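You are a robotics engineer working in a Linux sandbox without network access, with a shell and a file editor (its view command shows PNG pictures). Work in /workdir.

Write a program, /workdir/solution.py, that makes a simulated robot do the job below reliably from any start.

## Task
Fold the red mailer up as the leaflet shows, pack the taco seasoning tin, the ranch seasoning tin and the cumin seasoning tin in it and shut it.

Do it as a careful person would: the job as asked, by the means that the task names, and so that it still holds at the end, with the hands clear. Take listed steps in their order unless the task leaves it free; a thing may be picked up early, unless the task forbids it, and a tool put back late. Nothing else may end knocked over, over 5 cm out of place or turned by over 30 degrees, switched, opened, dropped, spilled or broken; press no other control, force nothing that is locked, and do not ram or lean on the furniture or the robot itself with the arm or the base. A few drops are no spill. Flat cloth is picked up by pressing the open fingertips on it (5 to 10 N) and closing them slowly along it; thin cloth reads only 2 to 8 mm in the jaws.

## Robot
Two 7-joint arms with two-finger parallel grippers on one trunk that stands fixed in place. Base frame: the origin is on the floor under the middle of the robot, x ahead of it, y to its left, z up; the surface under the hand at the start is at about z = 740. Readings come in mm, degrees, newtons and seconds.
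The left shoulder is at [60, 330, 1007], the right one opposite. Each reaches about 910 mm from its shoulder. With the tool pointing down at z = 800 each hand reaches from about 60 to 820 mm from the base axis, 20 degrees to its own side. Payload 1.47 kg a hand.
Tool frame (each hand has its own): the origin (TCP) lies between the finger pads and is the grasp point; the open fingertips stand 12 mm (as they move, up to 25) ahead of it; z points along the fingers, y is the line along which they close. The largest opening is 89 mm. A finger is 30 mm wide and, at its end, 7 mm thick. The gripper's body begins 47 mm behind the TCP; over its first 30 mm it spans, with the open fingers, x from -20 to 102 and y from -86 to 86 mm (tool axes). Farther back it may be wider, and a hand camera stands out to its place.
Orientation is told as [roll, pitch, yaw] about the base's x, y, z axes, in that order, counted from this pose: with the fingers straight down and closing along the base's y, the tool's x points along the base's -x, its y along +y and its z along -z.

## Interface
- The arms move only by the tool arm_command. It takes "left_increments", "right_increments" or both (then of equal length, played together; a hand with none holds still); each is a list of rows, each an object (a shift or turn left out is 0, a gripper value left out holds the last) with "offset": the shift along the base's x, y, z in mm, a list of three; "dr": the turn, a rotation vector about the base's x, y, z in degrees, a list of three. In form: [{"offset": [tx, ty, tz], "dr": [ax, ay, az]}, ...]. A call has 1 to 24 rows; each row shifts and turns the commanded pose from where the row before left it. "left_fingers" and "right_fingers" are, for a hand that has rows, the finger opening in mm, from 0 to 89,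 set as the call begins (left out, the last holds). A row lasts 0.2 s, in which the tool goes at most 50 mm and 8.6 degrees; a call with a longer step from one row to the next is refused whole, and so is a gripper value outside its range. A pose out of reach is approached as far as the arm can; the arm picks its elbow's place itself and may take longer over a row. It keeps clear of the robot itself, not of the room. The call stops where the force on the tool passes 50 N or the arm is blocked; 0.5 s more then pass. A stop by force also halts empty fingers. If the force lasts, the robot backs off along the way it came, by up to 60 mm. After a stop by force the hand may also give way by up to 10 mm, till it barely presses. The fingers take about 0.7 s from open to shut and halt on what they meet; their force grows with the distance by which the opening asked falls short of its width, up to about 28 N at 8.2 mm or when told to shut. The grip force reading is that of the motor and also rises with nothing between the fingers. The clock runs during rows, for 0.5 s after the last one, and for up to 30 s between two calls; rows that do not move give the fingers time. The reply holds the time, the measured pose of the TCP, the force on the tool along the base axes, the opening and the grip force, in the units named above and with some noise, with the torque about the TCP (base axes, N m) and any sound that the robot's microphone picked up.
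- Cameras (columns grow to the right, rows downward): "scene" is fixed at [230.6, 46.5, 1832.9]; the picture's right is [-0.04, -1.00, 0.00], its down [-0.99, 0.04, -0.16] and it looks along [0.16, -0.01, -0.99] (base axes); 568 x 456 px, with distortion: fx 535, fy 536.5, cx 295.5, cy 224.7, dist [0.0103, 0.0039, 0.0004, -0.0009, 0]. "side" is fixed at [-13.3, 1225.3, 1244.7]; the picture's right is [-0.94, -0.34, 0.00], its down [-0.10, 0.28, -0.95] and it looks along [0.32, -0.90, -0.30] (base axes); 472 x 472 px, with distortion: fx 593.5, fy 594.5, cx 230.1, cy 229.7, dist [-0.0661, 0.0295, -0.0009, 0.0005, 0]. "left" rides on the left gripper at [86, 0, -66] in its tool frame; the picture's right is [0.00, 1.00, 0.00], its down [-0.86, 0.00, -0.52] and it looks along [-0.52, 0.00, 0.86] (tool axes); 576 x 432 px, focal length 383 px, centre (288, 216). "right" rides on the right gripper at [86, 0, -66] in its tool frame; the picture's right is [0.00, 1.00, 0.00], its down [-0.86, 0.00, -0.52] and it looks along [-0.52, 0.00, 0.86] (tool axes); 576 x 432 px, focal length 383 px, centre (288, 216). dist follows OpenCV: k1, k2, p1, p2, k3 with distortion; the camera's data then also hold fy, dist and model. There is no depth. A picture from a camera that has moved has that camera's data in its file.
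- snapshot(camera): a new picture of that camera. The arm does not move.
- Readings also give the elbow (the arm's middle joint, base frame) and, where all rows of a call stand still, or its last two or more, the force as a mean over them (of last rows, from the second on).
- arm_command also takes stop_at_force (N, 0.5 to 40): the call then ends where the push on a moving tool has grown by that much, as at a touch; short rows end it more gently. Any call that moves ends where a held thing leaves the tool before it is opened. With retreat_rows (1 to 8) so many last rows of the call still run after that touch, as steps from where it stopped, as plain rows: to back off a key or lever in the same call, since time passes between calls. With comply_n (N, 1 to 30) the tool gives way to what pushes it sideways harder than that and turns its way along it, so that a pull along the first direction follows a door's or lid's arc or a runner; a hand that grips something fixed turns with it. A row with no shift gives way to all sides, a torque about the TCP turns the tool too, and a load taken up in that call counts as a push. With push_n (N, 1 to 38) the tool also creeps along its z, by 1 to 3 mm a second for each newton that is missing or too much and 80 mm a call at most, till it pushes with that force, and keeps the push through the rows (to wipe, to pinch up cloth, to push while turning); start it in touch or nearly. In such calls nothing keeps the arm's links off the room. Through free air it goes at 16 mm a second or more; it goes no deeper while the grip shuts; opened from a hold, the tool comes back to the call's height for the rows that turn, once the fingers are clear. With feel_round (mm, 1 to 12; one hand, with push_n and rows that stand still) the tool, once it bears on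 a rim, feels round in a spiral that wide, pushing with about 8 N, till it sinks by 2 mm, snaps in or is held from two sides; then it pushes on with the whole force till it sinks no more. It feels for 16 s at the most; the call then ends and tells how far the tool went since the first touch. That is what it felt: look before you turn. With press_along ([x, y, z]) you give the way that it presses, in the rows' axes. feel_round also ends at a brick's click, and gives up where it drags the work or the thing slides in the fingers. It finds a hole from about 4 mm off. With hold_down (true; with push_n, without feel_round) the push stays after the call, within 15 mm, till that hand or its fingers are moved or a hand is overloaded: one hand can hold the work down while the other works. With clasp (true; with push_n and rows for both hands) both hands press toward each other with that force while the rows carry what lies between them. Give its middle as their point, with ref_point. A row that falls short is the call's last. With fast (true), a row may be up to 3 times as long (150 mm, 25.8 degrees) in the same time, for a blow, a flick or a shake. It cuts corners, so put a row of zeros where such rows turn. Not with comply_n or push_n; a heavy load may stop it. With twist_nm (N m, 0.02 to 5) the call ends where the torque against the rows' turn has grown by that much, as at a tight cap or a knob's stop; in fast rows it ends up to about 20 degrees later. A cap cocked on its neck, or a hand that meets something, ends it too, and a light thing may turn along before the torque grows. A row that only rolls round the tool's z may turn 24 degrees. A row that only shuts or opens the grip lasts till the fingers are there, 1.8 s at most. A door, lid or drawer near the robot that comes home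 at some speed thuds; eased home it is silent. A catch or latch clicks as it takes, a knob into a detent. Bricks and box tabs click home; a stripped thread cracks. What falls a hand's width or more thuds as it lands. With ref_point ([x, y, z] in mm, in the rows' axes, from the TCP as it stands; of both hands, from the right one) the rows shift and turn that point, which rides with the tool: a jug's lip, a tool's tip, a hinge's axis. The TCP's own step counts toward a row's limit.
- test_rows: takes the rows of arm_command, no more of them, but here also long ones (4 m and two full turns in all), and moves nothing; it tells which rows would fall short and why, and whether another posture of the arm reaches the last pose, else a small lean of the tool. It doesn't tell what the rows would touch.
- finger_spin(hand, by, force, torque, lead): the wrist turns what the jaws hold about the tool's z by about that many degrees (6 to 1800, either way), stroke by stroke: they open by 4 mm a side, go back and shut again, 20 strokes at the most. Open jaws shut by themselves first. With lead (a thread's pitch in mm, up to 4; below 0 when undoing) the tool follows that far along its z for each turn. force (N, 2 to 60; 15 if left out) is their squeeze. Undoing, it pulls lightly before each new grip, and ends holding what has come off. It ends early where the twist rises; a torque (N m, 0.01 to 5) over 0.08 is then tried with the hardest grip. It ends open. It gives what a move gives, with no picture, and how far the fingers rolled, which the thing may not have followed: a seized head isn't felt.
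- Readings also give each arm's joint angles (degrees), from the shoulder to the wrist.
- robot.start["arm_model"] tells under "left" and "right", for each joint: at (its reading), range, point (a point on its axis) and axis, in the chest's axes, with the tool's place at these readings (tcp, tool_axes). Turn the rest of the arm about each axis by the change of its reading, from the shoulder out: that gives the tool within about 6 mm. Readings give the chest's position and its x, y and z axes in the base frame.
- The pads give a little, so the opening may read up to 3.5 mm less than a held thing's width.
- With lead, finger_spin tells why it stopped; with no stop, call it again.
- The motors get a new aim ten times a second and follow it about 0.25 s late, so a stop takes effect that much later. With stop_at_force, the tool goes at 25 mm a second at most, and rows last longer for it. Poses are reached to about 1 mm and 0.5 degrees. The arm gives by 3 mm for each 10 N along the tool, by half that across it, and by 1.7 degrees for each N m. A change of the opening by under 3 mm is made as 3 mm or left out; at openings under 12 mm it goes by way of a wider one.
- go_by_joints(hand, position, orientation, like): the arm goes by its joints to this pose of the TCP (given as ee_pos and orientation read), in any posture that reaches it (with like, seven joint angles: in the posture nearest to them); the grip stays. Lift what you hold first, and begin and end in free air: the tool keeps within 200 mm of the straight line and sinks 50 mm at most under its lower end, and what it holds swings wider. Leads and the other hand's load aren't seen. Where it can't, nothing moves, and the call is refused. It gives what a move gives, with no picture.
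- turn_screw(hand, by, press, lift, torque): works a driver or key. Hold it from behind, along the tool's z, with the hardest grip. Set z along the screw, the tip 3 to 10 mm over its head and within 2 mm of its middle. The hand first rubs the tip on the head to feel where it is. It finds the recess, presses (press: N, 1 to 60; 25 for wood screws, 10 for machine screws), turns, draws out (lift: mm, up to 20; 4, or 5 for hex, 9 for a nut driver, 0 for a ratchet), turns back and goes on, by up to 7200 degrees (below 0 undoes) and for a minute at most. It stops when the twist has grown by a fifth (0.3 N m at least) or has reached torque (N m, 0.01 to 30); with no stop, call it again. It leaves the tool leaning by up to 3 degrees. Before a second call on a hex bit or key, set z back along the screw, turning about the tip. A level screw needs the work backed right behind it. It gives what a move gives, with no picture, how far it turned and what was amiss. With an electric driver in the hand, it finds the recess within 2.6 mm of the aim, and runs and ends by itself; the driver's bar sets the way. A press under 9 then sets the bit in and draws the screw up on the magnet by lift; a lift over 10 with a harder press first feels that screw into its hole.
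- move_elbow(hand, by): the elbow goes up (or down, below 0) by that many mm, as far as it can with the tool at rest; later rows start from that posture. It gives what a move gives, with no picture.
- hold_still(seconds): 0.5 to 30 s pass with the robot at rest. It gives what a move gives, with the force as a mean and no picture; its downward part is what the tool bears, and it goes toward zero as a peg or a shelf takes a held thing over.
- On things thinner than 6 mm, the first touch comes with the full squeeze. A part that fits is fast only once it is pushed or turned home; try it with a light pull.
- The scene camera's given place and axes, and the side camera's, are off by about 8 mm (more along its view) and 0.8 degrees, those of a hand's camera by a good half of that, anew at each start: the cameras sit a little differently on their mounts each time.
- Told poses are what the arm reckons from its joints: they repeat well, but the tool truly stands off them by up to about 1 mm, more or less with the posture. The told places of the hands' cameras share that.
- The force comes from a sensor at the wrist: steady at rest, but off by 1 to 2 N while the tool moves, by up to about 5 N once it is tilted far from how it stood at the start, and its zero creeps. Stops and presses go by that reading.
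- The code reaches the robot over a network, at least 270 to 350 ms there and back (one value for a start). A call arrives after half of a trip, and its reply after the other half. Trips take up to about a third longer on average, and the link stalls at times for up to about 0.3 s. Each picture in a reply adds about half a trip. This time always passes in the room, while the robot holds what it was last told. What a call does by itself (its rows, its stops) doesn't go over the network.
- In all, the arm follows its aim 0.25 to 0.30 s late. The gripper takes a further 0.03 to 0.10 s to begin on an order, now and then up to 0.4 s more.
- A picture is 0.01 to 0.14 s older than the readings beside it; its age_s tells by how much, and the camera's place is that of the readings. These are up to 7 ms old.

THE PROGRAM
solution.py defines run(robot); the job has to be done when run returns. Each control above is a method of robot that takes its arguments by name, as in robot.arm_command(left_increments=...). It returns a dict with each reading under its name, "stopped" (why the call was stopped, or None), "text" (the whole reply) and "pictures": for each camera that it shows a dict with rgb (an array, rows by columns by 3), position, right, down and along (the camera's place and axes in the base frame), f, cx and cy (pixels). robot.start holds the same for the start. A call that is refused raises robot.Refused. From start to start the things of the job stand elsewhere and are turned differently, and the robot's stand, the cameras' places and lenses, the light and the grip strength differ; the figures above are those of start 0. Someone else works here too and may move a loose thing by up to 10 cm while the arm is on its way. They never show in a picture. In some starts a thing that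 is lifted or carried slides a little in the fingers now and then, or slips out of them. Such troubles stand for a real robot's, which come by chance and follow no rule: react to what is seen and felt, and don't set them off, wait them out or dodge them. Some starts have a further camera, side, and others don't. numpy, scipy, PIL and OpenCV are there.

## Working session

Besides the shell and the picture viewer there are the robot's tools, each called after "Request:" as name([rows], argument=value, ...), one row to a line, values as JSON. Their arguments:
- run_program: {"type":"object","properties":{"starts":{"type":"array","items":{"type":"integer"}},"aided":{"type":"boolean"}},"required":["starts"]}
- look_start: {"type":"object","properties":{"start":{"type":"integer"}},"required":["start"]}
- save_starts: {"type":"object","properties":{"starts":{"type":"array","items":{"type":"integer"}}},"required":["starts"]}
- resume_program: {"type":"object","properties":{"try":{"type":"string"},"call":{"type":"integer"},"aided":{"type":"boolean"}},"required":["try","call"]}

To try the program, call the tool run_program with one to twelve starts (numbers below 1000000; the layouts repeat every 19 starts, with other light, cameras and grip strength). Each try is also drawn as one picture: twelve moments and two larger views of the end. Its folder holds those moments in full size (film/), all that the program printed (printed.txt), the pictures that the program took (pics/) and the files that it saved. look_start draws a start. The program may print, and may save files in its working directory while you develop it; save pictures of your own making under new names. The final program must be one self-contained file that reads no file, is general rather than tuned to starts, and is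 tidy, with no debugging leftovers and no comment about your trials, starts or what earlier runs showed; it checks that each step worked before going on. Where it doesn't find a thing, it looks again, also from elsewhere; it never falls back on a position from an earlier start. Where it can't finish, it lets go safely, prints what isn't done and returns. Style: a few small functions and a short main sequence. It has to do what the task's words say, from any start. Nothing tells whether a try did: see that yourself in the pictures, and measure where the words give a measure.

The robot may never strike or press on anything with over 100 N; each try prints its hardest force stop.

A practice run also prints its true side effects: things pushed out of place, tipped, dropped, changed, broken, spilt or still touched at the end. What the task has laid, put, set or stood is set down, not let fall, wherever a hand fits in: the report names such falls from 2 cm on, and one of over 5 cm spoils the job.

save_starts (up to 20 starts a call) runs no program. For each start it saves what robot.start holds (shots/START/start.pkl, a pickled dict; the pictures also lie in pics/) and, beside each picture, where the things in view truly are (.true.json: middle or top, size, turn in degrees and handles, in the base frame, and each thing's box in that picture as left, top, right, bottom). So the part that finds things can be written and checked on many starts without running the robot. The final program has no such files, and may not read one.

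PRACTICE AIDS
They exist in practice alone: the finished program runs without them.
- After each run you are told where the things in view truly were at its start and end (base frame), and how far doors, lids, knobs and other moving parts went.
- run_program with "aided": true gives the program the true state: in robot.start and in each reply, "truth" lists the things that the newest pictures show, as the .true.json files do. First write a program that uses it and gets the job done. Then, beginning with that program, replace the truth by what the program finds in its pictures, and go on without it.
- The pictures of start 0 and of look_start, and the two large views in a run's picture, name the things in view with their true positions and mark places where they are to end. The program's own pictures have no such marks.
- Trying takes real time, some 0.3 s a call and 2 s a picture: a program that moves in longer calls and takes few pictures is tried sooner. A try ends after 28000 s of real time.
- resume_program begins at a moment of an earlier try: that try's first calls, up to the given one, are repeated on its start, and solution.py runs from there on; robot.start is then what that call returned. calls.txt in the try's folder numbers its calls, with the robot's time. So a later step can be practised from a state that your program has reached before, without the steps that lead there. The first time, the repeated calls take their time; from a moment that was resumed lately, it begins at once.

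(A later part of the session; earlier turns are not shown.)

```bash
cd /workdir; cat eyes.py; cat moves.py
```

```text
class Eyes:
    """The cameras, and what is known of the panels' angles."""
    DOUBT = {'scene': vec(8, 8, 14, .8, .8, .8), 'left': vec(4, 4, 6, .45, .45, .45), 'right': vec(4, 4, 6, .45, .45, .45)}

    def __init__(self, robot):
        self.robot, self.shape, self.gains = robot, Shape(), {}
        self.errors = {camera: np.zeros(6) for camera in self.DOUBT}
        self.angles = dict.fromkeys(self.shape.names, 0.)
        self.slack = {'base': .05, 'front': 1.5, 'back': 1.5, 'lid': 3, 'tuck': 3, 'ear': 2, 'wing': 2, 'wall': .5, 'top': .5, 'flap': .5}

    def view(self, camera):
        picture = self.robot.snapshot(camera=camera)['pictures'][camera]
        return View(picture, self.gains.setdefault(camera, white_balance(picture)), self.errors[camera])

    def views(self):
        return [self.view(camera) for camera in self.DOUBT]

    def panels(self, hand, angles):
        """The angles by their panels' full names; a panel of which there are two is that on the hand's side."""
        return {part if part in self.angles else f'{hand.name} {part}'.replace('_', ' '): a for part, a in angles.items()}

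    def expect(self, hand, **angles):
        self.angles.update(self.panels(hand, angles))

    def find_blank(self, views, calibrate=False):
        """The flat blank's frame, wherever it lies. The first view is the scene camera's."""
        flat = np.zeros(len(self.angles))
        state = search(self.shape, views[0], np.r_[450, 0, 0, flat], 250, range(0, 360, 6))
        errors = [(self.errors[camera], doubt) for camera, doubt in self.DOUBT.items()] if calibrate else []
        state, length = fit(self.shape, views, state, np.r_[30, 30, 10, flat + .01], (30, 24, 16, 10, 7, 5, 3.5, 2.5, 2, 2), errors)
        return Frame(*state[:3]) if length > 400 else None

    def track(self, box, checked, loose):
        """Fit the mailer near box, its checked panels as expected or as they were. A loose one may have been moved."""
        bent = 1 if any(self.angles.values()) or checked else .05
        doubt = np.r_[4, 4, 2, [15 if name in checked else self.slack[name.split()[-1]] * bent for name in self.angles]]
        expected, before = (np.r_[box.origin[:2], box.yaw, [*a.values()]] for a in ({**self.angles, **checked}, self.angles))
        views, guesses = self.views(), [(1, expected)]
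        if (expected != before).any():
            guesses.append((.97, before))
        if loose:
            guesses.append((.9, search(self.shape, views[0], expected, 160, range(-48, 49, 6))))
        fits = [(trust, *fit(self.shape, views, guess, doubt)) for trust, guess in guesses]
        _, state, length = max(fits, key=lambda f: f[0] * f[2])
        tracked(self, views, guesses, doubt, fits, state, checked)
        if length < 250:
            return None
        self.angles.update({name: a for name, a in zip(self.angles, state[3:]) if name in checked})
        return Frame(*state[:3])


def look(hand, **expected):
    """Update the mailer's place, and measure the panels that are named with their expected angles."""
    bot, checked = hand.bot, hand.bot.eyes.panels(hand, expected)
    idle = {h: [h.aim] for h in bot.hands if h.anchor is None}
    bot.follow()
    box = bot.eyes.track(bot.box, checked, len(idle) == 2)
    if not box and idle:
        bot.free({h: [at_least(raised(h.aim, 60), 200)] for h in idle})
        box = bot.eyes.track(bot.box, checked, len(idle) == 2)
        bot.free(idle)
    if not box and len(idle) == 2:
        raise Failed('the mailer is not to be seen')
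    bot.box = box or bot.box
    return vec(*[bot.eyes.angles[name] for name in checked])


def confirm(hand, margin, **angles):
    """Are these panels bent so far? They are seen edge on, so their known angles are kept rather than those measured."""
    bent = bool((look(hand, **angles) > vec(*angles.values()) - margin).all())
    if bent:
        hand.bot.eyes.expect(hand, **angles)
    return bent


# ---------------------------------------------------------------- ways of moving and touching

def lookout(hand, az=0):
    return Frame(380, 0, -90, hand.side).pose((330, 0, 260), az)


def unwind(hand, az):
    """Go to the lookout by the joints, into a plain posture with room for them to turn either way."""
    bot, q = hand.bot, lookout(hand, az)
    try:
        bot.last = bot.robot.go_by_joints(hand=hand.name, position=hand.tcp(q)[0].tolist(), orientation=[0, 0, float(wrap(q[3] - 180))],
                                          like=[*PLAIN, wrap(90 - az)])
    except bot.robot.Refused as why:
        print(f'The {hand.name} arm keeps its posture: {why}')
    hand.sync()


def park(*hands, az=0):
    away = {h: [at_least(h.aim, 200), lookout(h, az)] for h in hands if norm(h.aim - h.wound(lookout(h, az))) > 10}
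    if away:
        hands[0].bot.free(away)
    for hand in away:
        if np.abs(hand.read('joint angles')[:6] - PLAIN).max() > 50:
            unwind(hand, az)


def travel(hand, q, z, opening):
    hand.free(at_least(hand.aim, z), at_least(q, z), raised(q, 8), q, opening=opening)


def bearing(hand, newton):
    """The shift of aim that makes a hand bear straight down with so much more force."""
    return -(Z + .3 * unit((hand.aim[:3] - hand.shoulder) * [1, 1, 0])) * newton / STIFF


def press(hands, newton, gap=5):
    """Bear on the card that lies gap below the fingertips."""
    bot = hands[0].bot
    bot.go({h: [raised(h.aim, -gap), moved(raised(h.aim, -gap), bearing(h, .9 * newton))] for h in hands}, 4, rest=1)
    for _ in range(3):
        miss = {h: h.load() - Z * newton for h in hands}
        if all(np.abs(m).max() < 3 + .05 * newton for m in miss.values()):
            break
        bot.go({h: [moved(h.aim, bearing(h, -miss[h][2]) + miss[h] * [1, 1, 0] / STIFF)] for h in hands}, 4, rest=1)
    log('press', *hands)


def settle(hand, newton):
    """Make a gripping hand hold the mailer down with this force."""
    for _ in range(4):
        miss = hand.load() - Z * newton
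        if np.abs(miss).max() < 2.5:
            break
        hand.go(moved(hand.aim, .65 * miss / STIFF), mm=4, rest=1)
        log('settle', hand, hand.other)
    if hand.anchor is None:
        hand.anchor = hand.tip()


def let_up(hands, height):
    hands[0].bot.free({h: [h.here(), raised(h.here(), 4), raised(h.here(), height)] for h in hands}, mm=25)


def let_go(hand):
    hand.free(hand.here(), hand.here(), raised(hand.here(), 90), opening=max(36, hand.opening))


def back_off(hand):
    """Make way for a fresh start. The other hand stays only if it has a grip on the mailer."""
    hands = [hand] if hand.other.gripping and hand.other.width() > 1.5 else [hand, hand.other]
    for h in hands:
        with suppress(Stopped):
            let_go(h)
    park(*hands)


def shut_on_card(hand, least=1.5, most=6):
    hand.go(hand.aim, opening=0, rest=2)
    log('shut %.1f' % hand.width(), hand, hand.other)
    hand.gripping = least < hand.width() < most
    return hand.gripping


def hold(hand, spot, az, newton, z, lean=0, opening=0):
    """Hold the flat card down at a spot, and see that the mailer lies where it was thought to."""
    travel(hand, hand.at((*spot, 8 + lean / 10), az, (lean, 0)), z, opening)
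    press([hand], newton)
    look(hand)
    hand.anchor = hand.tip()
    return norm(hand.box.local(hand.tip())[:2] - spot) < 12


def bite(hand, q, way, newton, holder=None):
    """Push the shut fingers' narrow side against the edge of a flat panel, so that friction can lift it.
    They would just touch it at q. Returns by how much the aim then leads q, or None if no edge was met."""
    travel(hand, moved(q, Z * 4 - way * 8), 50, 0)
    hand.go(raised(hand.aim, -5), moved(hand.aim, way * 5 - Z * 5), mm=3)
    ahead, brace = 2 + newton / STIFF, {holder: [moved(holder.aim, -way * newton / 2 / STIFF)]} if holder else {}
    for _ in range(7):
        hand.bot.go({hand: [moved(hand.aim, way * ahead + Z * (hand.load()[2] - 1.5) / STIFF)], **brace}, 3, rest=1)
        log('push', hand, hand.other)
        ahead, brace = (newton + .4 * max(0, hand.load()[2]) + hand.load() @ way) / STIFF, {}
        if (hand.tip() - q[:3]) @ way > 9:
            return None
        if ahead < .8 and hand.load()[2] < 6:
            break
    return (hand.aim - q)[:3]


def insist(step, hand, **expected):
    """Do a step until it reports no fault, and the panels named are seen to be bent about as far as expected."""
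    for _ in range(3):
        try:
            worked = step(hand) is not False
        except Stopped as why:
            print(f'{step.__name__}: {why}')
            back_off(hand)
            worked = False
        if expected:
            worked = (look(hand, **expected) > vec(*expected.values()) - 13).all()
        elif not worked:
            look(hand)
        log('== %s %s' % (step.__name__, worked), hand, hand.other)
        if worked:
            return
    raise Failed(f'{step.__name__} did not work with the {hand.name} hand')
```

```bash
cd /workdir; cat main.py; cat core.py | sed -n 1,260p
```

```text
# ---------------------------------------------------------------- the job

def fold_mailer(left, right):
    insist(crease_back, right, base=27, back=27)
    insist(fold_front, right, base=0, front=62)
    insist(fold_back, right, back=75)
    insist(stand_walls, right)
    fold_side(left)
    insist(clamp_side, left)
    fold_side(right)
    let_go(left)
    let_go(right)


def shut_mailer(left, right):
    insist(pinch_tuck, left)
    insist(fold_wing, right)
    let_go(left)
    park(left)
    right.free(right.at((200, 60, 270)))
    insist(pinch_tuck, right)
    insist(fold_wing, left)
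    insist(fold_tuck, right, lid=-18, tuck=50)
    insist(shut_lid, right)


def withdraw(bot):
    """Set down what is carried, let go and take the hands clear."""
    for hand in bot.hands:
        try:
            if hand.carrying:
                lower(hand, np.r_[hand.aim[:2], TABLE + 16, hand.aim[3:]])
                hand.go(hand.here(), opening=60, rest=2)
            if hand.aim[2] < TABLE + 240:
                let_go(hand)
            park(hand)
        except (Failed, bot.robot.Refused) as why:
            print(f'The {hand.name} hand is not clear: {why}')


def run(robot):
    bot, undone = Bot(robot), 'folded, packed or shut'
    try:
        unwind(bot.right, 225)
        unwind(bot.left, 225)
        survey(bot)
        for name in TINS:
            move_tin(bot, name, to_the_side, clear_of_work)
        park(*bot.hands)
        fold_mailer(*bot.hands)
        undone = 'packed or shut'
        for name in TINS:
            move_tin(bot, name, into_the_box, in_the_box)
        undone = 'shut'
        park(bot.right)
        shut_mailer(*bot.hands)
        print('The mailer is folded, packed and shut.')
    except (Failed, robot.Refused) as why:
        print(f'The mailer is not {undone}: {why}')
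    withdraw(bot)
    ended(bot)
"""Fold the red mailer up, pack the three seasoning tins in it and shut it.

Places on the mailer are given in its own frame: u to the right, v toward the lid, z above the table.
The left hand sees that frame mirrored, so for either hand +u is its own side.
A hand's pose is [x, y, z of the fingertips' middle, az, lean x, lean y]; az is the way its camera stands out.
"""
import re
from contextlib import suppress

import cv2
import numpy as np
from numpy.linalg import norm
from scipy.spatial import ConvexHull, cKDTree
from scipy.spatial.distance import cdist
from scipy.spatial.transform import Rotation

LEFT, RIGHT = -1, 1
NAME = {LEFT: 'left', RIGHT: 'right'}
X, Y, Z = np.eye(3)
DOWN = np.diag([-1., 1, -1])
TABLE = 740.
CARD, HINGE, HALF_V, WALL, LID = 3., 1.5, 61.5, 63., 119.6
TIN_RADIUS, TIN_HEIGHT = 23.5, 34.
TINS = {'taco': (22, 9, .52), 'ranch': (127, 22, .24), 'cumin': (45, 10, .5)}      # hue, its spread, least saturation
PAD = 15.5          # half a finger's width
PLAIN = 0, -31, 0, 138, 0, 73          # joint angles with the elbow up
WRIST = 250.        # from the wrist to the TCP
STIFF = 2.          # N for each mm by which a hand gives way


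class Failed(Exception):
    """The job cannot go on."""


class Stopped(Failed):
    """A move was cut short."""


# ---------------------------------------------------------------- geometry

def vec(*a):
    return np.array(a, float)


def unit(v):
    return np.asarray(v, float) / norm(v)


def units(rows):
    return rows / (norm(rows, axis=1)[:, None] + 1e-12)


def turn(axis, deg):
    return Rotation.from_rotvec(unit(axis) * deg, degrees=True).as_matrix()


def cs(deg):
    return vec(np.cos(np.radians(deg)), np.sin(np.radians(deg)))


def heading(v):
    return np.degrees(np.arctan2(v[1], v[0]))


def wrap(deg, low=-180):
    return (deg - low) % 360 + low


def steps(a, b, size):
    return np.linspace(a, b, 1 + max(1, int(np.ceil(abs(b - a) / size))))[1:]


def tilt(lean):
    return Rotation.from_rotvec([-lean[1], lean[0], 0], degrees=True).as_matrix()


def tip_length(opening):
    return np.sqrt(55 ** 2 - (opening / 2 - 9) ** 2) - 30


def moved(q, d):
    return q + np.r_[d, 0, 0, 0]


def raised(q, dz):
    return moved(q, Z * dz)


def at_least(q, z):
    return raised(q, max(0, TABLE + z - q[2]))


class Frame:
    """A frame on the table."""

    def __init__(self, x, y, yaw, side=RIGHT):
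        self.origin, self.yaw, self.side = vec(x, y, TABLE), yaw, side
        self.axes = turn(Z, yaw) @ np.diag([side, 1, 1])

    def seen_by(self, hand):
        return Frame(*self.origin[:2], self.yaw, hand.side)

    def shifted(self, d):
        return Frame(*(self.origin + d)[:2], self.yaw)

    def point(self, p):
        return self.origin + np.asarray(p, float) @ self.axes.T

    def local(self, p):
        return (np.asarray(p, float) - self.origin) @ self.axes

    def pose(self, point, az=0, lean=(0, 0), spot=(0, 0, 0)):
        """The pose that puts a spot of the fingers (given on the upright hand, from the tips' middle) at a point."""
        az = self.yaw + (az if self.side == RIGHT else 180 - az)
        return np.r_[self.point(point - tilt(lean) @ spot), az, self.axes[:2, :2] @ lean]


# ---------------------------------------------------------------- the arms

class Hand:
    def __init__(self, bot, side):
        self.bot, self.side, self.name = bot, side, NAME[side]
        self.shoulder = vec(60, -330 * side, 1007)
        self.opening, self.zero = self.width(), self.read('wrist_force')
        self.anchor = None          # where the fingertips were last seen, while they hold the mailer
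        self.gripping = self.carrying = False
        self.sync()

    @property
    def other(self):
        return self.bot.left if self.side == RIGHT else self.bot.right

    @property
    def box(self):
        return self.bot.box.seen_by(self)

    def at(self, *place):
        return self.box.pose(*place)

    def read(self, what):
        return np.array(self.bot.last[f'{self.name}_{what}'], float)

    def width(self):
        return float(self.read('width'))

    def load(self):
        return self.read('wrist_force') - self.zero

    def measured(self):
        return self.read('ee_pos'), Rotation.from_euler('xyz', self.read('orientation'), degrees=True).as_matrix() @ DOWN

    def tip(self):
        p, R = self.measured()
        return p + R[:, 2] * tip_length(self.width())

    def here(self):
        """The aim at which the hand bears on nothing."""
        return np.r_[self.tip(), self.aim[3:]]

    def swing(self):
        """How far the elbow has strayed from the upright plane through shoulder and wrist; outward counts up."""
        p, R = self.measured()
        return (self.read('elbow') - self.shoulder) @ unit(np.cross(p - R[:, 2] * WRIST - self.shoulder, Z)) * self.side

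    def raise_elbow(self):
        if abs(self.swing()) > 60:
            self.bot.last = self.bot.robot.move_elbow(hand=self.name, by=300)

    def wound(self, q):
        """q with its az counted within the wrist's range, which ends where the camera faces the shoulder."""
        return np.r_[q[:3], wrap(q[3], heading(self.shoulder - q[:3]) % 360 - 360), q[4:]]

    def sync(self):
        self.sent = p, R = self.measured()
        up = -R[:, 2]
        lean = np.degrees(up[:2] / np.sinc(np.arccos(min(1, up[2])) / np.pi))
        self.aim = self.wound(np.r_[p - up * tip_length(self.opening), heading(tilt(lean).T @ R[:, 0]), lean])

    def tcp(self, q):
        R = tilt(q[4:]) @ turn(Z, q[3] - 180) @ DOWN
        return q[:3] - R[:, 2] * tip_length(self.opening), R

    def row(self, q):
        (p0, R0), (p1, R1) = self.sent, self.tcp(q)
        self.sent, self.aim = (p1, R1), q
        return {'offset': (p1 - p0).tolist(), 'dr': Rotation.from_matrix(R1 @ R0.T).as_rotvec(degrees=True).tolist()}

    def path(self, poses, mm):
        out, q0, p0 = [], self.aim, self.sent[0]
        for q1 in map(self.wound, poses):
            p1, spin, lean = self.tcp(q1)[0], abs(q1[3] - q0[3]), norm(q1[4:] - q0[4:])
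            angle = np.hypot(spin * 1.03, lean) + .25 * min(spin, lean)
            n = int(np.ceil(max(norm(p1 - p0) / mm, angle / 8, .5)))
            out += [q0 + (q1 - q0) * (k + 1) / n for k in range(n)]
            q0, p0 = q1, p1
        return out

    def go(self, *poses, **options):
        self.bot.go({self: poses}, **options)

    def free(self, *poses, **options):
        self.bot.free({self: poses}, **options)


class Bot:
    def __init__(self, robot):
        self.robot, self.last = robot, robot.start
        self.hands = self.left, self.right = Hand(self, LEFT), Hand(self, RIGHT)
        self.eyes = Eyes(robot)
        self.box = self.place = self.edge = None          # the mailer's frame, where it is folded, the table's edge
        self.tins, self.clicks = {}, 0

    def go(self, goals, mm=40, opening=None, rest=0, **options):
        """Take the hands through their poses, in rows of so many mm, and rest for so many rows."""
        if opening is not None:
            for hand in goals:
                hand.opening = options[hand.name + '_fingers'] = float(opening)
        for _ in range(6):
            goals = self.play({hand: hand.path(poses, mm) for hand, poses in goals.items()}, rest, options)
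            if not goals:
                return
        raise Stopped(self.last['stopped'])

    def play(self, paths, rest, options):
        """Send the rows. A panel that springs off a finger ends a call like a lost load: return what is then left."""
        aims, n = {hand: [hand.aim] for hand in self.hands}, max(map(len, paths.values())) + rest
        for first in range(0, n, 24):
            rows = {hand.name + '_increments': [hand.row(path[min(k, len(path) - 1)]) for k in range(first, min(n, first + 24))]
                    for hand, path in paths.items()}
            self.last = self.robot.arm_command(**rows, **options)
            self.clicks += str(self.last.get('heard')).count('click')
            why = self.last['stopped']
            if why:
                for hand in self.hands:
                    hand.sync()
                if 'held thing' not in why or any(hand.carrying for hand in paths):
                    raise Stopped(why)
                row = re.search(r'row (\d+)', why)
                done = first + (int(row[1]) - 1 if row else 0)
                return {**aims, **{hand: path[min(done, len(path) - 1):] for hand, path in paths.items()}}
        return None

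    def free(self, goals, rest=1, **options):
        """A move that ends in free air, where the aim can be checked and the force reading has its zero."""
        self.go(goals, rest=rest, **options)
        for hand, poses in goals.items():
            hand.raise_elbow()
            hand.sync()
            hand.zero, hand.anchor, hand.gripping = hand.read('wrist_force'), None, False
            if norm(hand.aim[:3] - poses[-1][:3]) > 25:
                raise Stopped(f'the {hand.name} hand did not get where it was sent')

    def wait(self, seconds):
        self.last = self.robot.hold_still(seconds=seconds)

    def follow(self):
        """The mailer has moved as the hands that hold it have."""
        holders = [hand for hand in self.hands if hand.anchor is not None]
        for hand in holders:
            self.box, hand.anchor = self.box.shifted((hand.tip() - hand.anchor) / len(holders)), hand.tip()
```

```bash
cd /workdir; grep -n -A9 "== crease_back" runs/051_start33/printed.txt | cut -c1-260; echo; grep -n -A9 "== crease_back" runs/050_start33/printed.txt 2>/dev/null | cut -c1-260; ls runs | tail -30
```

```text
25:80 149s == crease_back True R(23.5,-153.8,103.6)F(0.0,0.0,0.0) L(-0.9,98.9,3.4)F(0.2,1.7,23.1) B=27 F=1 Lo=2 Ro=2 tilt28
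26-   TEXT 82 right hand out of reach, approached as far as the arm can: row 1
27-86 165s press L(16.8,11.4,8.7)F(-1.6,-0.7,16.6) B=27 F=25 Lo=1 Ro=1 tilt3
28-87 169s front R(67.8,-46.6,42.0)F(-1.2,-3.2,1.8) L(17.3,12.5,6.4)F(1.2,2.6,11.6) B=26 F=115 box(3,3)/2
29-   TEXT 89 right hand out of reach, approached as far as the arm can: row 1
30-   TEXT 91 right hand out of reach, approached as far as the arm can: row 1
31-95   look (443.8,-4.4,274.4) by (2.2,3.6,2.7) len (1553,1381) base=0/0 front=59/59.5 err(0.5,1.8,0.4)
32-95 179s == fold_front True R(282.0,82.5,130.6)F(0.0,0.0,0.0) L(14.9,7.2,6.4)F(1.3,2.1,11.6) B=26 F=60 box(-1,-2)/-0
33-   TEXT 98 right hand out of reach, approached as far as the arm can: row 1
34-101 199s press L(-210.5,0.4,3.9)F(-0.5,-3.3,21.8) B=26 F=60 box(-1,-2)/-0

047_start5
047_start6
047_start7
047_start8
048_start0
049_start0
050_start0
050_start10
050_start11
050_start12
050_start14
050_start15
050_start18
050_start3
050_start4
050_start6
050_start8
050_start9
051_start19
051_start20
051_start21
051_start24
051_start25
051_start26
051_start32
051_start33
051_start34
051_start35
051_start36
051_start37
```

```bash
cd /workdir; diff old50/fold.py fold.py | head -60; for d in runs/050_start* runs/051_start*; do echo -n "$d "; grep -A6 "== crease_back True" $d/printed.txt | grep -E "press|front R" | sed -E 's/.*(L\([^)]*\)F\([^)]*\)) B=([0-9]+) F=([0-9]+).*/\1 F=\3/' | tr '\n' ' '; grep -m1 "== fold_front" $d/printed.txt | grep -oE "F=[0-9]+.*"; done
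```

```text
45c45
<         return holder.at((-16, v, z), 15, (7, 0))
---
>         return holder.at((-16, v, z), 15, (14, 0))
57,58c57,58
<     holder.go(over(15, 30), over(10, 10), mm=4)
<     press([holder], 23)
---
>     holder.go(over(15, 30), over(10, 12), mm=4)
>     press([holder], 19)
100c100
<     hand.bot.eyes.expect(hand, front=90)
---
>     hand.bot.eyes.expect(hand, base=0, front=90)
159c159,160
<     hand.free(at_least(hand.aim, 100), hand.at((190, -40, 120), 0), hand.at((190, -40, 120), 180), at(120, 0, 150), at(45, 25, 168), opening=0)
---
>     aside = hand.at((190, -40, 120), 180)
>     hand.free(at_least(hand.aim, 100), np.r_[aside[:3], hand.aim[3:]], aside, at(120, 0, 150), at(45, 25, 168), opening=0)
187c188
<     return bool((look(hand, front=89.5, back=89.5) > 85).all())
---
>     return confirm(hand, 14, front=89.5, back=89.5)
192c193,197
<     other, eyes = hand.other, hand.bot.eyes
---
>     other = hand.other
>     if other.gripping:
>         let_go(other)
>         back_off(hand)
>         look(hand, front=62, back=72)
197,203c202,203
<     if eyes.angles['lid'] > -6:
<         insist(lean_lid, hand)
<     if not square_walls(hand):
<         let_go(other)
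<         back_off(hand)
<         look(hand, front=62, back=72)
<         return False
---
>     insist(lean_lid, hand)
>     return square_walls(hand)
runs/050_start0 L(16.9,11.6,4.0)F(-0.4,-1.1,21.3) F=31 runs/050_start10 L(17.6,11.6,4.3)F(-0.7,-2.1,23.3) F=31 L(17.8,12.2,4.4)F(-0.3,-0.1,22.0) F=119 F=61
runs/050_start11 L(18.1,11.9,4.1)F(0.0,-0.1,20.8) F=31 L(18.2,12.2,4.1)F(0.3,0.5,20.3) F=118 F=61
runs/050_start12 L(16.9,11.8,4.5)F(-0.6,-1.1,20.2) F=31 L(17.2,12.4,4.6)F(0.4,0.1,19.5) F=117 F=60
runs/050_start14 L(17.0,12.1,3.8)F(-1.2,-0.6,22.9) F=31 L(17.3,12.5,3.8)F(-0.7,0.1,22.3) F=119 F=61
runs/050_start15 L(17.3,12.0,4.2)F(-0.3,-1.5,19.8) F=30 runs/050_start18 L(17.1,11.6,4.1)F(-0.3,-0.2,21.4) F=31 L(17.3,11.9,4.1)F(-0.0,0.3,21.0) F=119 L(-210.6,1.4,3.4)F(2.2,-3.2,22.7) F=61 F=61
runs/050_start3 L(16.6,11.4,4.6)F(-1.3,-1.0,20.8) F=32 L(17.4,12.8,4.8)F(0.2,1.1,19.3) F=116 F=60
runs/050_start4 L(17.2,11.2,4.5)F(-0.3,-1.8,19.9) F=30 L(17.9,12.3,4.6)F(0.7,0.6,18.4) F=118 L(-210.5,0.4,3.9)F(-1.0,-3.1,22.7) F=61 F=61
runs/050_start6 L(17.1,11.6,4.4)F(-1.1,-1.4,20.8) F=32 L(17.6,12.6,4.5)F(-0.0,0.5,19.3) F=118 F=61
runs/050_start8 L(17.0,12.1,4.1)F(-2.1,-1.3,21.9) F=31 L(17.9,12.9,4.2)F(0.4,1.0,20.0) F=116 F=60
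runs/050_start9 L(17.5,12.1,4.2)F(-0.4,-0.7,19.2) F=30 L(17.8,12.6,4.3)F(0.4,0.4,18.7) F=118 L(-209.8,0.1,3.6)F(1.4,-4.0,22.8) F=61 F=61
runs/051_start19 L(17.0,11.1,7.0)F(0.0,-0.9,15.9) F=31 L(17.8,12.7,6.6)F(2.0,2.7,12.2) F=116 F=60
runs/051_start20 L(16.7,11.4,8.7)F(-1.1,-0.5,16.7) F=24 L(16.9,11.8,5.7)F(1.2,3.5,10.4) F=106 F=54
runs/051_start21 L(17.0,11.7,9.7)F(-0.0,-1.5,16.8) F=22 L(17.0,12.3,6.2)F(2.6,3.2,9.8) F=112 F=58
runs/051_start24 L(17.2,12.0,9.6)F(-1.2,-1.6,17.1) F=26 L(17.9,13.2,6.8)F(1.8,3.3,10.0) F=116 F=60
runs/051_start25 L(17.3,12.6,9.7)F(-0.1,-0.9,16.4) F=21 L(18.3,13.5,6.3)F(2.4,3.2,9.3) F=110 F=57
runs/051_start26 L(16.5,11.5,8.3)F(-1.0,-0.4,16.2) F=27 L(17.6,12.8,6.8)F(2.6,3.1,10.5) F=115 F=59
runs/051_start32 L(17.8,11.7,8.5)F(-1.2,-1.4,16.5) F=30 L(18.5,13.4,7.5)F(1.1,2.2,12.5) F=118 F=61 box(-2,-1)/0
runs/051_start33 L(16.8,11.4,8.7)F(-1.6,-0.7,16.6) F=25 L(17.3,12.5,6.4)F(1.2,2.6,11.6) F=115 F=60 box(-1,-2)/-0
runs/051_start34 L(16.5,12.4,7.7)F(-0.5,-1.7,16.3) F=26 L(16.8,13.4,6.1)F(2.0,2.8,10.9) F=109 F=56
runs/051_start35 L(18.1,11.6,8.1)F(-0.7,-1.5,16.4) F=26 L(18.4,13.1,6.1)F(2.3,4.0,10.4) F=109 F=56
runs/051_start36 L(17.2,11.7,8.4)F(-1.3,-0.6,16.1) F=26 L(17.6,12.9,6.1)F(1.1,2.7,10.4) F=112 F=58 Lbe=1
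runs/051_start37 L(17.5,11.4,6.7)F(-0.2,0.2,15.6) F=33 L(18.0,12.9,6.7)F(1.0,2.6,13.6) F=117 L(-210.5,0.1,4.0)F(1.7,-4.0,27.4) F=60 F=60
```

```bash
cd /workdir; for s in 0 15; do grep -A14 "== crease_back True" runs/050_start$s/printed.txt | cut -c1-230; echo; done
```

```text
79 147s == crease_back True R(25.3,-155.5,103.7)F(0.0,0.0,0.0) L(-0.9,97.6,3.3)F(0.0,1.4,22.0) B=27 F=1 Lo=2 Ro=2 tilt27
85 162s press L(16.9,11.6,4.0)F(-0.4,-1.1,21.3) B=27 F=31
   TEXT 86 stopped in row 7 (left hand): the force on the tool passed its limit at 50 N (the readings are from after the stop); the commanded pose is now the measured one
fold_front: stopped in row 7 (left hand): the force on the tool passed its limit at 50 N (the readings are from after the stop); the commanded pose is now the measured one
   TEXT 87 stopped in row 5 (left hand): the force on the tool passed its limit at 50 N (the readings are from after the stop); the commanded pose is now the measured one
   TEXT 91 right hand out of reach, approached as far as the arm can: row 1
   TEXT 92 left hand out of reach, approached as far as the arm can: row 1
95   look (354.2,0.1,267.8) by (0.0,4.3,0.5) len (3054,3053,3054) base=-0/0 front=31/None err(1.0,-0.8,-0.2)
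95 181s == fold_front False R(332.2,39.7,258.8)F(0.1,0.1,-0.1) L(-330.5,12.2,259.3)F(0.0,0.0,0.0)
100 194s press L(-0.1,98.4,3.1)F(-0.1,-0.3,24.0) B=25 F=30 Lo=2 Ro=2 box(-0,2)/0 tilt25
103   look (355.4,0.3,267.7) by (-0.2,1.3,-0.1) len (1822,1822) err(-0.0,-0.8,-0.3)
110 217s press L(16.4,10.4,4.1)F(-0.9,-0.4,21.1) B=25 F=33
111 221s front R(69.4,-47.1,42.9)F(-1.7,-3.1,0.6) L(16.7,11.0,4.1)F(-0.3,0.7,20.3) B=25 F=118
117   look (355.7,-0.7,268.3) by (0.6,-0.4,0.6) len (1481,1480) base=-0/0 front=63/61.2 err(0.7,-0.3,0.3)
117 228s == fold_front True R(280.4,97.6,130.0)F(0.0,0.0,0.0) L(16.0,10.6,4.1)F(0.7,-0.1,19.9) B=25 F=61

73 133s == crease_back True R(24.9,-155.1,104.1)F(0.0,0.0,0.0) L(-0.3,98.6,3.3)F(-0.3,1.5,22.7) B=27 F=1 Lo=2 Ro=2 tilt27
79 149s press L(17.3,12.0,4.2)F(-0.3,-1.5,19.8) B=26 F=30 box(2,2)/1
   TEXT 80 stopped in row 7 (left hand): the force on the tool passed its limit at 50 N (the readings are from after the stop); the commanded pose is now the measured one
fold_front: stopped in row 7 (left hand): the force on the tool passed its limit at 50 N (the readings are from after the stop); the commanded pose is now the measured one
   TEXT 82 right hand out of reach, approached as far as the arm can: row 1
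88   look (399.2,0.7,270.1) by (0.3,4.1,0.6) len (2356,2618,2226) base=-0/0 front=32/None err(-0.7,-0.8,0.1)
88 167s == fold_front False R(328.7,-19.3,260.0)F(0.0,0.0,0.0) L(-329.4,-19.1,259.3)F(0.0,0.0,0.0)
93 180s press L(-0.4,98.5,3.1)F(-1.5,-1.7,25.4) B=26 F=31 Lo=2 Ro=2 box(1,2)/-0 tilt26
96   look (399.8,1.0,270.1) by (-0.4,0.6,0.0) len (1887,1887) err(-1.0,-1.0,0.1)
103 203s press L(16.6,10.4,4.1)F(0.1,-1.3,21.4) B=26 F=33
104 207s front R(69.1,-46.0,42.4)F(-1.3,-3.2,0.8) L(16.8,10.7,4.2)F(0.4,-0.5,20.5) B=26 F=120
110   look (399.3,0.6,270.5) by (0.3,-1.0,0.4) len (1013,1013) base=3/0 front=60/62.6 err(-0.6,-0.7,0.5)
110 214s == fold_front True R(279.9,99.4,129.8)F(0.0,0.0,0.0) L(16.4,11.3,4.1)F(-0.1,-1.4,21.2) B=26 F=63
   TEXT 113 right hand out of reach, approached as far as the arm can: row 1
116 234s press L(-209.8,0.6,3.4)F(-0.1,-3.2,24.0) B=26 F=63
```

```bash
cd /workdir; for d in runs/051_start*; do echo "$d"; grep -B4 "== grip_front" $d/printed.txt | grep -v TEXT | grep -E "shut|look|grip_front" | cut -c1-170 | sed -E 's/ L\([^)]*\)F\([^)]*\)//'; done; cat dbg.py | head -60
```

```text
runs/051_start19
119 242s shut 2.9 R(69.6,-61.2,26.1)F(-0.3,-0.5,-0.1) B=79 F=90 box(-2,-0)/-0
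124   look (353.7,-4.2,269.9) by (-0.2,2.7,0.7) len (944) err(1.2,2.8,0.9) BADPOSE
124 244s == grip_front True R(68.9,-64.7,25.9)F(0.3,-0.2,0.6) F=90 box(-1,-3)/-1
runs/051_start20
114 241s shut 3.2 R(70.0,-60.5,25.8)F(-1.1,2.5,-1.1) F=90
119   look (406.0,-6.7,276.6) by (-0.1,1.8,0.3) len (1445) err(-0.2,1.0,0.6)
119 244s == grip_front True R(69.7,-62.7,26.2)F(0.3,1.3,0.0) F=90
runs/051_start21
136 270s shut 2.9 R(68.6,-61.3,25.6)F(-2.2,0.4,0.1) B=76 F=90
141   look (453.9,-1.7,271.9) by (-0.3,0.7,0.3) len (1063) err(0.8,0.9,-0.1)
141 273s == grip_front True R(68.6,-62.3,26.0)F(0.4,-0.2,0.7) F=89
runs/051_start24
111 237s shut 3.2 R(69.4,-61.4,25.8)F(-0.3,0.4,1.4) F=90 box(-3,0)/0
116   look (450.8,-5.3,273.5) by (-1.1,5.0,0.6) len (883) err(1.5,3.7,0.5) BADPOSE
116 240s == grip_front True R(69.8,-67.1,26.1)F(-0.4,-0.1,0.5) F=90 box(-2,-4)/-1
runs/051_start25
158 302s shut 2.7 R(69.6,-61.0,26.3)F(-2.2,1.5,-0.3) B=77 F=90
163   look (450.6,-2.8,273.2) by (-0.2,1.3,-0.1) len (1285) err(0.8,-0.5,0.2)
163 305s == grip_front True R(69.8,-62.2,26.2)F(0.2,0.5,1.1) F=90
runs/051_start26
158 294s shut 2.9 R(70.3,-60.7,25.8)F(3.5,-0.4,1.4) F=90 box(-2,1)/0
163   look (404.9,-3.4,272.9) by (-0.7,2.7,0.9) len (968) err(1.4,1.9,0.9)
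163 298s == grip_front True R(70.0,-64.4,25.5)F(0.6,-0.4,1.1) F=90 box(-1,-2)/-1
runs/051_start32
137 268s shut 3.2 R(70.1,-61.5,25.5)F(0.5,1.0,-0.2) F=90 box(-2,-1)/-0
142   look (395.0,-2.9,270.5) by (-0.4,2.9,0.4) len (1069) err(1.9,3.0,0.5) BADPOSE
142 271s == grip_front True R(70.1,-64.9,25.3)F(-0.5,0.3,0.6) F=90 box(-2,-3)/-0
runs/051_start33
116 241s shut 3.1 R(69.8,-60.3,25.9)F(-1.3,1.8,0.0) F=89 Lo=-1
121   look (443.7,-5.3,275.7) by (-0.3,2.3,1.7) len (1144) err(0.7,4.6,0.7) BADPOSE
121 244s == grip_front True R(68.3,-64.6,25.3)F(-0.6,0.2,1.5) F=90 box(-1,-5)/-1
runs/051_start34
115 240s shut 3.1 R(69.3,-60.2,25.7)F(-1.5,2.6,-0.3) F=90
120   look (397.3,-6.2,274.6) by (-0.8,0.8,0.8) len (1234) err(0.3,1.3,0.6)
120 243s == grip_front True R(69.3,-61.9,25.4)F(0.1,1.3,1.0) F=90
runs/051_start35
107 216s shut 2.8 R(69.4,-60.7,25.5)F(0.7,1.9,-0.3) F=90 box(-3,1)/0
112   look (402.4,0.7,273.7) by (-1.8,0.6,0.1) len (1194) err(0.3,0.4,-0.3)
112 219s == grip_front True R(71.1,-61.5,25.3)F(0.3,0.5,0.5) F=89
runs/051_start36
184 341s shut 2.8 R(69.9,-60.7,25.4)F(-0.3,0.2,0.2) F=90 box(-2,0)/-0
189   look (360.5,-3.4,272.0) by (-0.8,2.1,0.8) len (649) err(1.4,1.4,1.0)
189 344s == grip_front True R(69.8,-63.7,25.8)F(-0.2,-0.2,0.9) F=90 box(-1,-1)/-1
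runs/051_start37
117 249s shut 3.3 R(69.8,-61.2,25.7)F(0.9,-0.9,2.4) F=90 box(-2,0)/-0
122   look (353.0,-0.4,272.0) by (-0.4,3.7,0.8) len (1037) err(1.5,3.0,1.0) BADPOSE
122 252s == grip_front True R(69.3,-65.9,25.7)F(0.4,-1.7,3.5) F=90 box(-2,-3)/-1


# ---- debugging aids
import pickle, traceback
D = dict(n=0, tr={}, seen={}, bot=None, looks=[], states={}, arm={}, fallback=False)
SHORT = {'back wall': 'B', 'front wall': 'F', 'lid': 'Lid', 'tuck flap': 'T', 'outer wall': 'o', 'wall top': 't', 'inner wall': 'i', 'back ear': 'be', 'front ear': 'fe', 'lid wing': 'w'}
TRUE = {'front': 'front wall', 'back': 'back wall', 'lid': 'lid', 'tuck': 'tuck flap', 'wing': 'lid wing', 'flap': 'inner wall', 'wall': 'outer wall', 'top': 'wall top'}
class Proxy:
    def __init__(s, r): s.r, s.start, s.Refused = r, r.start, r.Refused; D['tr'] = {t['name']: t for t in r.start.get('truth', [])}
    def __getattr__(s, name):
        def call(**k):
            D['n'] += 1
            r = getattr(s.r, name)(**k); D['t'] = r.get('t', D.get('t', 0))
            tr = {t['name']: t for t in r.get('truth', [])}
            if name == 'snapshot': r['pictures'][k['camera']]['call'] = D['n']; D['seen'].update(tr); D['tr'].update(tr); return r
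            D['arm'][D['n']] = (name, D['t'], {k: r[k] for k in r if k.endswith(('_ee_pos', '_orientation', '_elbow', 'joint angles', '_wrist_force', '_width'))})
            if D.get('verbose'): print('  ', D['n'], name, k.get('hand', ''), '%.1f' % D['t'], *[fmt(r[h + '_ee_pos'], 0) + 'e' + fmt(r[h + '_elbow'], 0) + fmt(r[h + '_joint angles'], 0) for h in D['verbose']])
            D['seen'] = dict(tr); D['tr'] = tr or D['tr']
            x = [l for l in r['text'].split('\n') if l and 'joints allow' not in l and not l.startswith(('hardest', 't:', 'left_', 'right_', 'chest', 'truth', 'stops so far'))]
            if x: print('   TEXT', D['n'], ' | '.join(x)[:200])
            return r
        return call
_init = Bot.__init__
def _bot(s, robot): _init(s, Proxy(robot)); D['bot'] = s
Bot.__init__ = _bot
def fmt(v, n=1): return '(' + ','.join('%.*f' % (n, x) for x in v) + ')'
def true_frame():
    m = D['tr'].get('red mailer')
    return m and Frame(*(np.array(m['centre'][:2]) - 61.5 * (1 - cs(m['tilt'])[0]) * cs(m['yaw'] + 90)), m['yaw'])
def keep():
    b = D['bot']; F = lambda f: f and (*f.origin[:2].tolist(), float(f.yaw))
    D['states'][D['n']] = dict(box=F(b.box), place=F(b.place), edge=b.edge, tins={k: v.tolist() for k, v in b.tins.items()}, angles={k: float(v) for k, v in b.eyes.angles.items()},
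        errors={k: v.tolist() for k, v in b.eyes.errors.items()}, gains={k: v.tolist() for k, v in b.eyes.gains.items()},
        hands=[dict(opening=h.opening, aim=h.aim.tolist(), zero=h.zero.tolist(), anchor=None if h.anchor is None else h.anchor.tolist()) for h in b.hands])
    pickle.dump((D['states'], D['looks'], D['arm']), open('dbg.pkl', 'wb'))
def restore(b, s):
    b.box, b.place, b.edge, b.tins = Frame(*s['box']), Frame(*s['place']), s['edge'], {k: vec(*v) for k, v in s['tins'].items()}
    b.eyes.angles.update(s['angles']); b.eyes.errors = {k: vec(*v) for k, v in s['errors'].items()}; b.eyes.gains = {k: np.float32(v) for k, v in s['gains'].items()}
    for h, d in zip(b.hands, s['hands']):
        h.opening, h.aim, h.zero, h.anchor = d['opening'], vec(*d['aim']), vec(*d['zero']), d['anchor'] and vec(*d['anchor']); h.sent = h.tcp(h.aim)
def log(tag, *hands):
    b = D['bot']; B = b.box; o = []
    for n, t in sorted(D['tr'].items()):
        if 'now' in t and abs(t['now']) > 1:
            n = n[11:]; p = ''
            for k in ('left ', 'right '):
                if n.startswith(k): p = k[0].upper(); n = n[len(k):]
            o.append(f"{p}{SHORT[n]}={t['now']:.0f}")
    T = true_frame()
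    if T and B:
        d = B.local(T.origin)
        if abs(d).max() > 1.5 or abs(wrap(T.yaw - B.yaw)) > .9: o.append('box%s/%.0f' % (fmt(d[:2], 0), wrap(T.yaw - B.yaw)))
        if D['tr']['red mailer']['tilt']: o.append('tilt%s' % D['tr']['red mailer']['tilt'])
    for h in b.hands:
        q = h.read('joint angles')
        if abs(h.swing()) > 90: o.append(h.name[0] + 'sw%.0f/%.0f' % (h.swing(), h.read('elbow')[2]))
    print(D['n'], '%.0fs' % D.get('t', 0), tag, *[f"{h.name[0].upper()}{fmt(B.local(h.tip()))}F{fmt(h.load() @ B.axes)}" for h in hands], *o, flush=True)
    keep()
def tracked(eyes, views, guesses, doubt, fits, state, checked):
    names = list(eyes.angles); T = true_frame(); P = Frame(*guesses[0][1][:3]); o = []
```

```bash
cd /workdir; cat lk.py; cat lk3.py; sed -n 60,90p dbg.py | cut -c1-260; grep -A22 "== fold_ears True" runs/051_start33/printed.txt | grep -v TEXT | head -40 | cut -c1-200
```

```text
from vt import *
from PIL import Image
def load(run):
    states,looks,arm=pickle.load(open(f'runs/{run}/dbg.pkl','rb'))
    pics=[p for p in sorted(glob.glob(f'runs/{run}/pics/*.png')) if '/000_' not in p]
    n=max(max(l['calls']) for l in looks); snaps=[c for c in range(1,n+1) if c not in arm]
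    return looks,dict(zip(snaps,pics))
def views(l,files):
    V=[]
    for c,cam in zip(l['calls'],('scene','left','right')):
        f=files[c]; assert cam in f,(f,cam)
        j=json.load(open(f[:-4]+'.json')); j=j.get('camera',j) if isinstance(j.get('camera'),dict) else j
        j={k:(np.array(v) if isinstance(v,list) else v) for k,v in j.items()}; j['rgb']=np.array(Image.open(f).convert('RGB'))
        V.append(View(j,l['gains'][cam],l['errors'][cam]))
    return V
def tframe(l):
    m=l['truth'].get('red mailer'); return m and Frame(*(np.array(m['centre'][:2])-61.5*(1-cs(m['tilt'])[0])*cs(m['yaw']+90)),m['yaw'])
def err(l,s):
    T=tframe(l); return np.r_[T.local(vec(*s[:2],TABLE))[:2],wrap(s[2]-T.yaw)]
if __name__=='__main__':
    im=[]
    for a in sys.argv[1:]:
        run,call=a.split(':'); L,F=load(run); l=[x for x in L if x['calls'][-1]==int(call)][0]; V=views(l,F)
        print(a,err(l,l['state']).round(1),dict(zip(shape.names,l['state'][3:].round().tolist())))
        for k,v in enumerate(V):
            o=draw(v,l['state'],3 if k==0 else 1)
            if k==0:
                c=(v.pixels(vec(*l['state'][:2],TABLE+80))*3).astype(int); o=o[max(0,c[1]-216):c[1]+216,c[0]-288:c[0]+288]
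            im.append(o)
    grid(im,3)
from lk import *
from multiprocessing import Pool
N=shape.names
TRUE={'front':'front wall','back':'back wall','lid':'lid','tuck':'tuck flap','wing':'lid wing'}
def job(run):
    L,F=load(run); out=[]
    for l in L:
        g=l['guesses'][0][1]
        if g[3+N.index('left wall')]<80 or not any(k.split()[-1] in('wing','tuck','lid') for k in l['checked']): continue
        V=views(l,F); best=[]
        for trust,g in l['guesses']:
            g=g.copy(); d=l['doubt'].copy(); g[3]=0; g[4]=g[5]=90; d[4]=d[5]=.5
            for w in ('left wing','right wing'):
                if w not in l['checked'] and g[3+N.index(w)]>60: g[3+N.index(w)]=90
            s,n=fit(shape,V,g,d); best.append((trust*n,s))
        s=max(best,key=lambda b:b[0])[1]
        for k in l['checked']:
            w=k.split(); t=l['truth'].get('red mailer '+' '.join(w[:-1]+[TRUE.get(w[-1],w[-1])]),{}).get('now')
            out.append((k,run[9:],round(l['state'][3+N.index(k)]),round(s[3+N.index(k)]),t,s[6].round()))
    return out
if __name__=='__main__':
    R=sum(Pool(2).map(job,[os.path.basename(p) for p in sorted(glob.glob('runs/050_*')) if 'start14' not in p]),[])
    for k in sorted({r[0] for r in R}): print(k,' '.join('%s:%d>%d/%s'%r[1:5]+('[%d]'%r[5] if 'wing' in k else '') for r in R if r[0]==k))
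    names = list(eyes.angles); T = true_frame(); P = Frame(*guesses[0][1][:3]); o = []
    D['looks'].append(dict(calls=[v.picture.get('call') for v in views], guesses=guesses, doubt=doubt, state=state.copy(), checked=checked, truth=dict(D['tr']),
                           errors={k: v.copy() for k, v in eyes.errors.items()}, gains=eyes.gains))
    for k in checked:
        i = 3 + names.index(k); w = k.split(); t = D['tr'].get('red mailer ' + ' '.join(w[:-1] + [TRUE.get(w[-1], w[-1])]), {}).get('now')
        if k == 'base' and T: t = D['tr']['red mailer']['tilt']
        o.append('%s=%.0f/%s' % (k, state[i], t))
        if t is not None and abs(t - state[i]) > 8:
            o.append('BADANGLE')
            if D['fallback']: state[i] = t
    moved_by = fmt([*P.local(vec(*state[:2], TABLE))[:2], wrap(state[2] - P.yaw)]); at = fmt(state[:3])
    if T:
        e = np.r_[T.local(vec(*state[:2], TABLE))[:2], wrap(state[2] - T.yaw)]; o.append('err' + fmt(e))
        if abs(e[:2]).max() > 2.5 or abs(e[2]) > 1.5:
            o.append('BADPOSE')
            if D['fallback']: state[:3] = *T.origin[:2], T.yaw
    print(D['n'], '  look', at, 'by', moved_by, 'len', fmt([f[2] for f in fits], 0), *o, flush=True)
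def found(bot, name, share):
    t = D['tr'].get(name + ' seasoning tin')
    print(D['n'], '  tin', name, fmt(bot.tins[name], 0), '%.2f' % share, t and 'err' + fmt(bot.tins[name] - t['centre'][:2]), flush=True); keep()
def surveyed(bot, views):
    T = true_frame()
    print(D['n'], '%.0fs' % D['t'], 'survey', fmt([*bot.box.origin[:2], bot.box.yaw]), T and 'err' + fmt([*T.local(bot.box.origin)[:2], wrap(bot.box.yaw - T.yaw)]), 'edge', bot.edge, *[k[0] + fmt(v) for k, v in bot.eyes.errors.items()], *[fmt(h.read('joint ang
def ended(bot):
    bot.eyes.views()
    if bot.box: log('end', *bot.hands)
127 266s == fold_ears True L(-150.0,-9.8,30.2)F(0.0,0.0,0.0) R(68.1,-65.3,25.6)F(-0.3,0.5,0.7) F=90 Lbe=66 Lfe=87 box(-1,-5)/-1
132 281s shut 3.1 L(-101.1,3.5,29.4)F(-0.6,-4.2,2.1) R(69.2,-62.5,26.0)F(1.0,3.4,0.9) B=78 F=89 Lbe=83 Lfe=86 box(3,2)/-4
134 284s pulled 2.7 L(-100.2,1.0,16.0)F(-6.1,-10.8,30.6) R(69.4,-65.1,25.6)F(1.3,3.5,0.5) B=92 F=92 Lbe=81 Lfe=84 box(6,1)/-6
135 286s pulled 3.1 L(-99.9,0.7,13.3)F(-6.9,-12.2,34.3) R(69.3,-65.2,25.6)F(1.4,3.4,0.4) B=92 F=92 Lbe=81 Lfe=84 box(6,1)/-6
136 287s pulled 3.1 L(-99.7,0.6,9.9)F(-5.8,-11.8,34.8) R(69.4,-65.2,25.6)F(1.5,3.5,0.3) B=92 F=92 Lbe=80 Lfe=84 box(6,1)/-6
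137 288s pulled 3.1 L(-99.4,1.3,5.8)F(-5.3,-11.1,34.2) R(69.5,-65.1,25.7)F(1.5,3.4,0.8) B=92 F=92 Lbe=80 Lfe=84 box(6,1)/-6
138 290s pulled 3.1 L(-99.3,1.5,3.7)F(-7.4,-13.0,40.2) R(69.5,-65.1,25.8)F(1.6,3.7,0.7) B=92 F=92 Lbe=80 Lfe=85 box(6,1)/-6
139 291s settle L(-100.0,1.4,4.3)F(1.4,2.2,14.1) R(69.5,-64.4,25.6)F(1.9,3.2,1.2) B=81 F=91 Lbe=66 Lfe=84 box(5,2)/-6
145   look (446.6,-9.4,270.6) by (4.6,2.6,-5.2) len (1530) err(-0.6,1.6,0.6)
145 297s == pull_ears_down True L(-104.1,-10.7,3.9)F(1.6,2.9,13.4) R(213.9,-32.8,114.5)F(0.0,0.0,0.0) B=81 F=92 Lbe=66 Lfe=84 box(1,-2)/-1
149 309s ear R(65.8,42.4,11.8)F(0.5,-0.2,-0.1) L(-104.3,-11.1,4.0)F(1.2,2.5,12.7) B=76 F=92 Lbe=66 Lfe=84 Rbe=165 box(1,-2)/-1 rsw-101/1249
152 319s ear R(68.5,-38.6,13.2)F(0.0,0.2,1.0) L(-104.9,-11.2,4.0)F(0.5,1.2,14.6) B=84 F=92 Lbe=66 Lfe=85 Rbe=120 Rfe=168 box(-0,0)/1
153 322s == fold_ears True R(150.0,-9.6,30.4)F(0.0,0.0,0.0) L(-104.8,-11.3,4.0)F(0.8,1.6,13.3) F=92 Lbe=66 Lfe=85 Rbe=93 Rfe=93 box(-0,0)/1
162   look (448.2,-8.1,271.5) by (-0.6,2.3,1.0) len (979,1175) lid=-30/0.1 BADANGLE err(-0.9,2.2,0.5)
162 341s == lean_lid True R(52.2,-1.9,99.8)F(0.0,0.0,0.0) L(-103.6,-11.2,4.0)F(0.6,1.6,14.0) B=69 F=92 Lbe=66 Lfe=85 Rbe=93 Rfe=92 box(1,-2)/-1
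166 350s press R(17.9,-0.0,2.5)F(2.2,-1.1,24.9) B=69 F=92 Lbe=66 Lfe=85 Rbe=93 Rfe=92 box(1,-2)/-1
167 351s settle L(-103.7,-11.3,4.3)F(2.9,3.0,5.3) R(17.9,-0.0,2.5)F(2.2,-1.2,25.1) B=69 F=92 Lbe=66 Lfe=85 Rbe=93 Rfe=92 box(1,-2)/-1
168 352s settle L(-103.8,-11.3,4.3)F(1.7,2.6,3.5) R(17.8,-0.0,2.5)F(2.2,-1.3,25.1) B=69 F=92 Lbe=66 Lfe=85 Rbe=93 Rfe=92 box(1,-2)/-1
169 353s settle L(-103.7,-11.3,4.2)F(0.8,0.6,4.3) R(17.8,-0.0,2.5)F(2.2,-1.2,25.1) B=69 F=92 Lbe=66 Lfe=85 Rbe=93 Rfe=92 box(1,-2)/-1
170 355s eased R(17.8,-0.0,2.5)F(2.2,-1.4,25.2) L(-103.9,-12.1,7.7)F(2.8,3.4,-0.1) B=69 F=88 Lbe=66 Lfe=85 Rbe=93 Rfe=92 box(1,-2)/-1
175   look (446.6,-7.7,271.0) by (1.0,-0.1,-0.6) len (1226) err(-0.3,2.6,-0.0) BADPOSE
178 367s shut 2.7 R(99.8,1.2,3.0)F(0.4,-0.7,4.9) L(-104.6,-12.3,6.9)F(0.8,-0.0,-0.2) F=89 Lbe=66 Lfe=85 Rbe=91 Rfe=91 box(0,-3)/0
179 368s settle R(99.9,1.3,2.8)F(2.2,-3.8,16.7) L(-104.6,-12.4,6.8)F(0.3,0.7,-0.1) F=89 Lbe=66 Lfe=85 Rbe=91 Rfe=91 box(0,-3)/0
180 370s settle R(99.8,1.3,2.7)F(1.4,-2.1,17.3) L(-104.6,-12.5,6.7)F(0.4,0.8,0.0) F=89 Lbe=66 Lfe=85 Rbe=91 Rfe=91 box(-1,-3)/0
181 371s settle R(99.8,1.3,2.7)F(0.3,-2.1,19.0) L(-104.6,-12.7,6.9)F(0.4,1.1,-0.1) F=89 Lbe=66 Lfe=85 Rbe=91 Rfe=91 box(-1,-3)/0
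184   look (446.6,-8.1,271.6) by (0.4,0.2,0.7) len (1063) front=85/88.9 back=85/None err(1.1,2.5,0.6) BADPOSE
184 371s == stand_walls True R(99.4,0.3,2.7)F(0.2,-2.1,19.0) L(-105.1,-11.5,6.9)F(0.4,1.1,-0.1) F=89 Lbe=66 Lfe=85 Rbe=91 Rfe=91 box(-1,-3)/-1
187 381s ear L(-41.2,31.1,12.4)F(-0.2,-0.1,-0.1) R(99.6,1.2,2.6)F(-0.0,-0.5,18.2) B=70 F=89 Lbe=63 Lfe=87 Rbe=91 Rfe=91 box(-0,0)/-2
188 383s == finish_ear True L(-72.1,9.1,85.3)F(0.0,0.0,0.0) R(99.6,1.2,2.6)F(0.0,0.1,17.3) B=70 F=89 Lbe=63 Lfe=87 Rbe=91 Rfe=91 box(-0,0)/-2
189 384s settle R(99.6,1.2,2.6)F(0.5,-0.6,18.8) L(-72.0,9.1,85.1)F(-0.0,-0.1,0.1) B=70 F=89 Lbe=63 Lfe=87 Rbe=91 Rfe=91 box(-0,0)/-2
193   look (449.5,-8.2,270.8) by (0.1,2.0,-0.8) len (1414) err(0.2,2.5,0.8)
```

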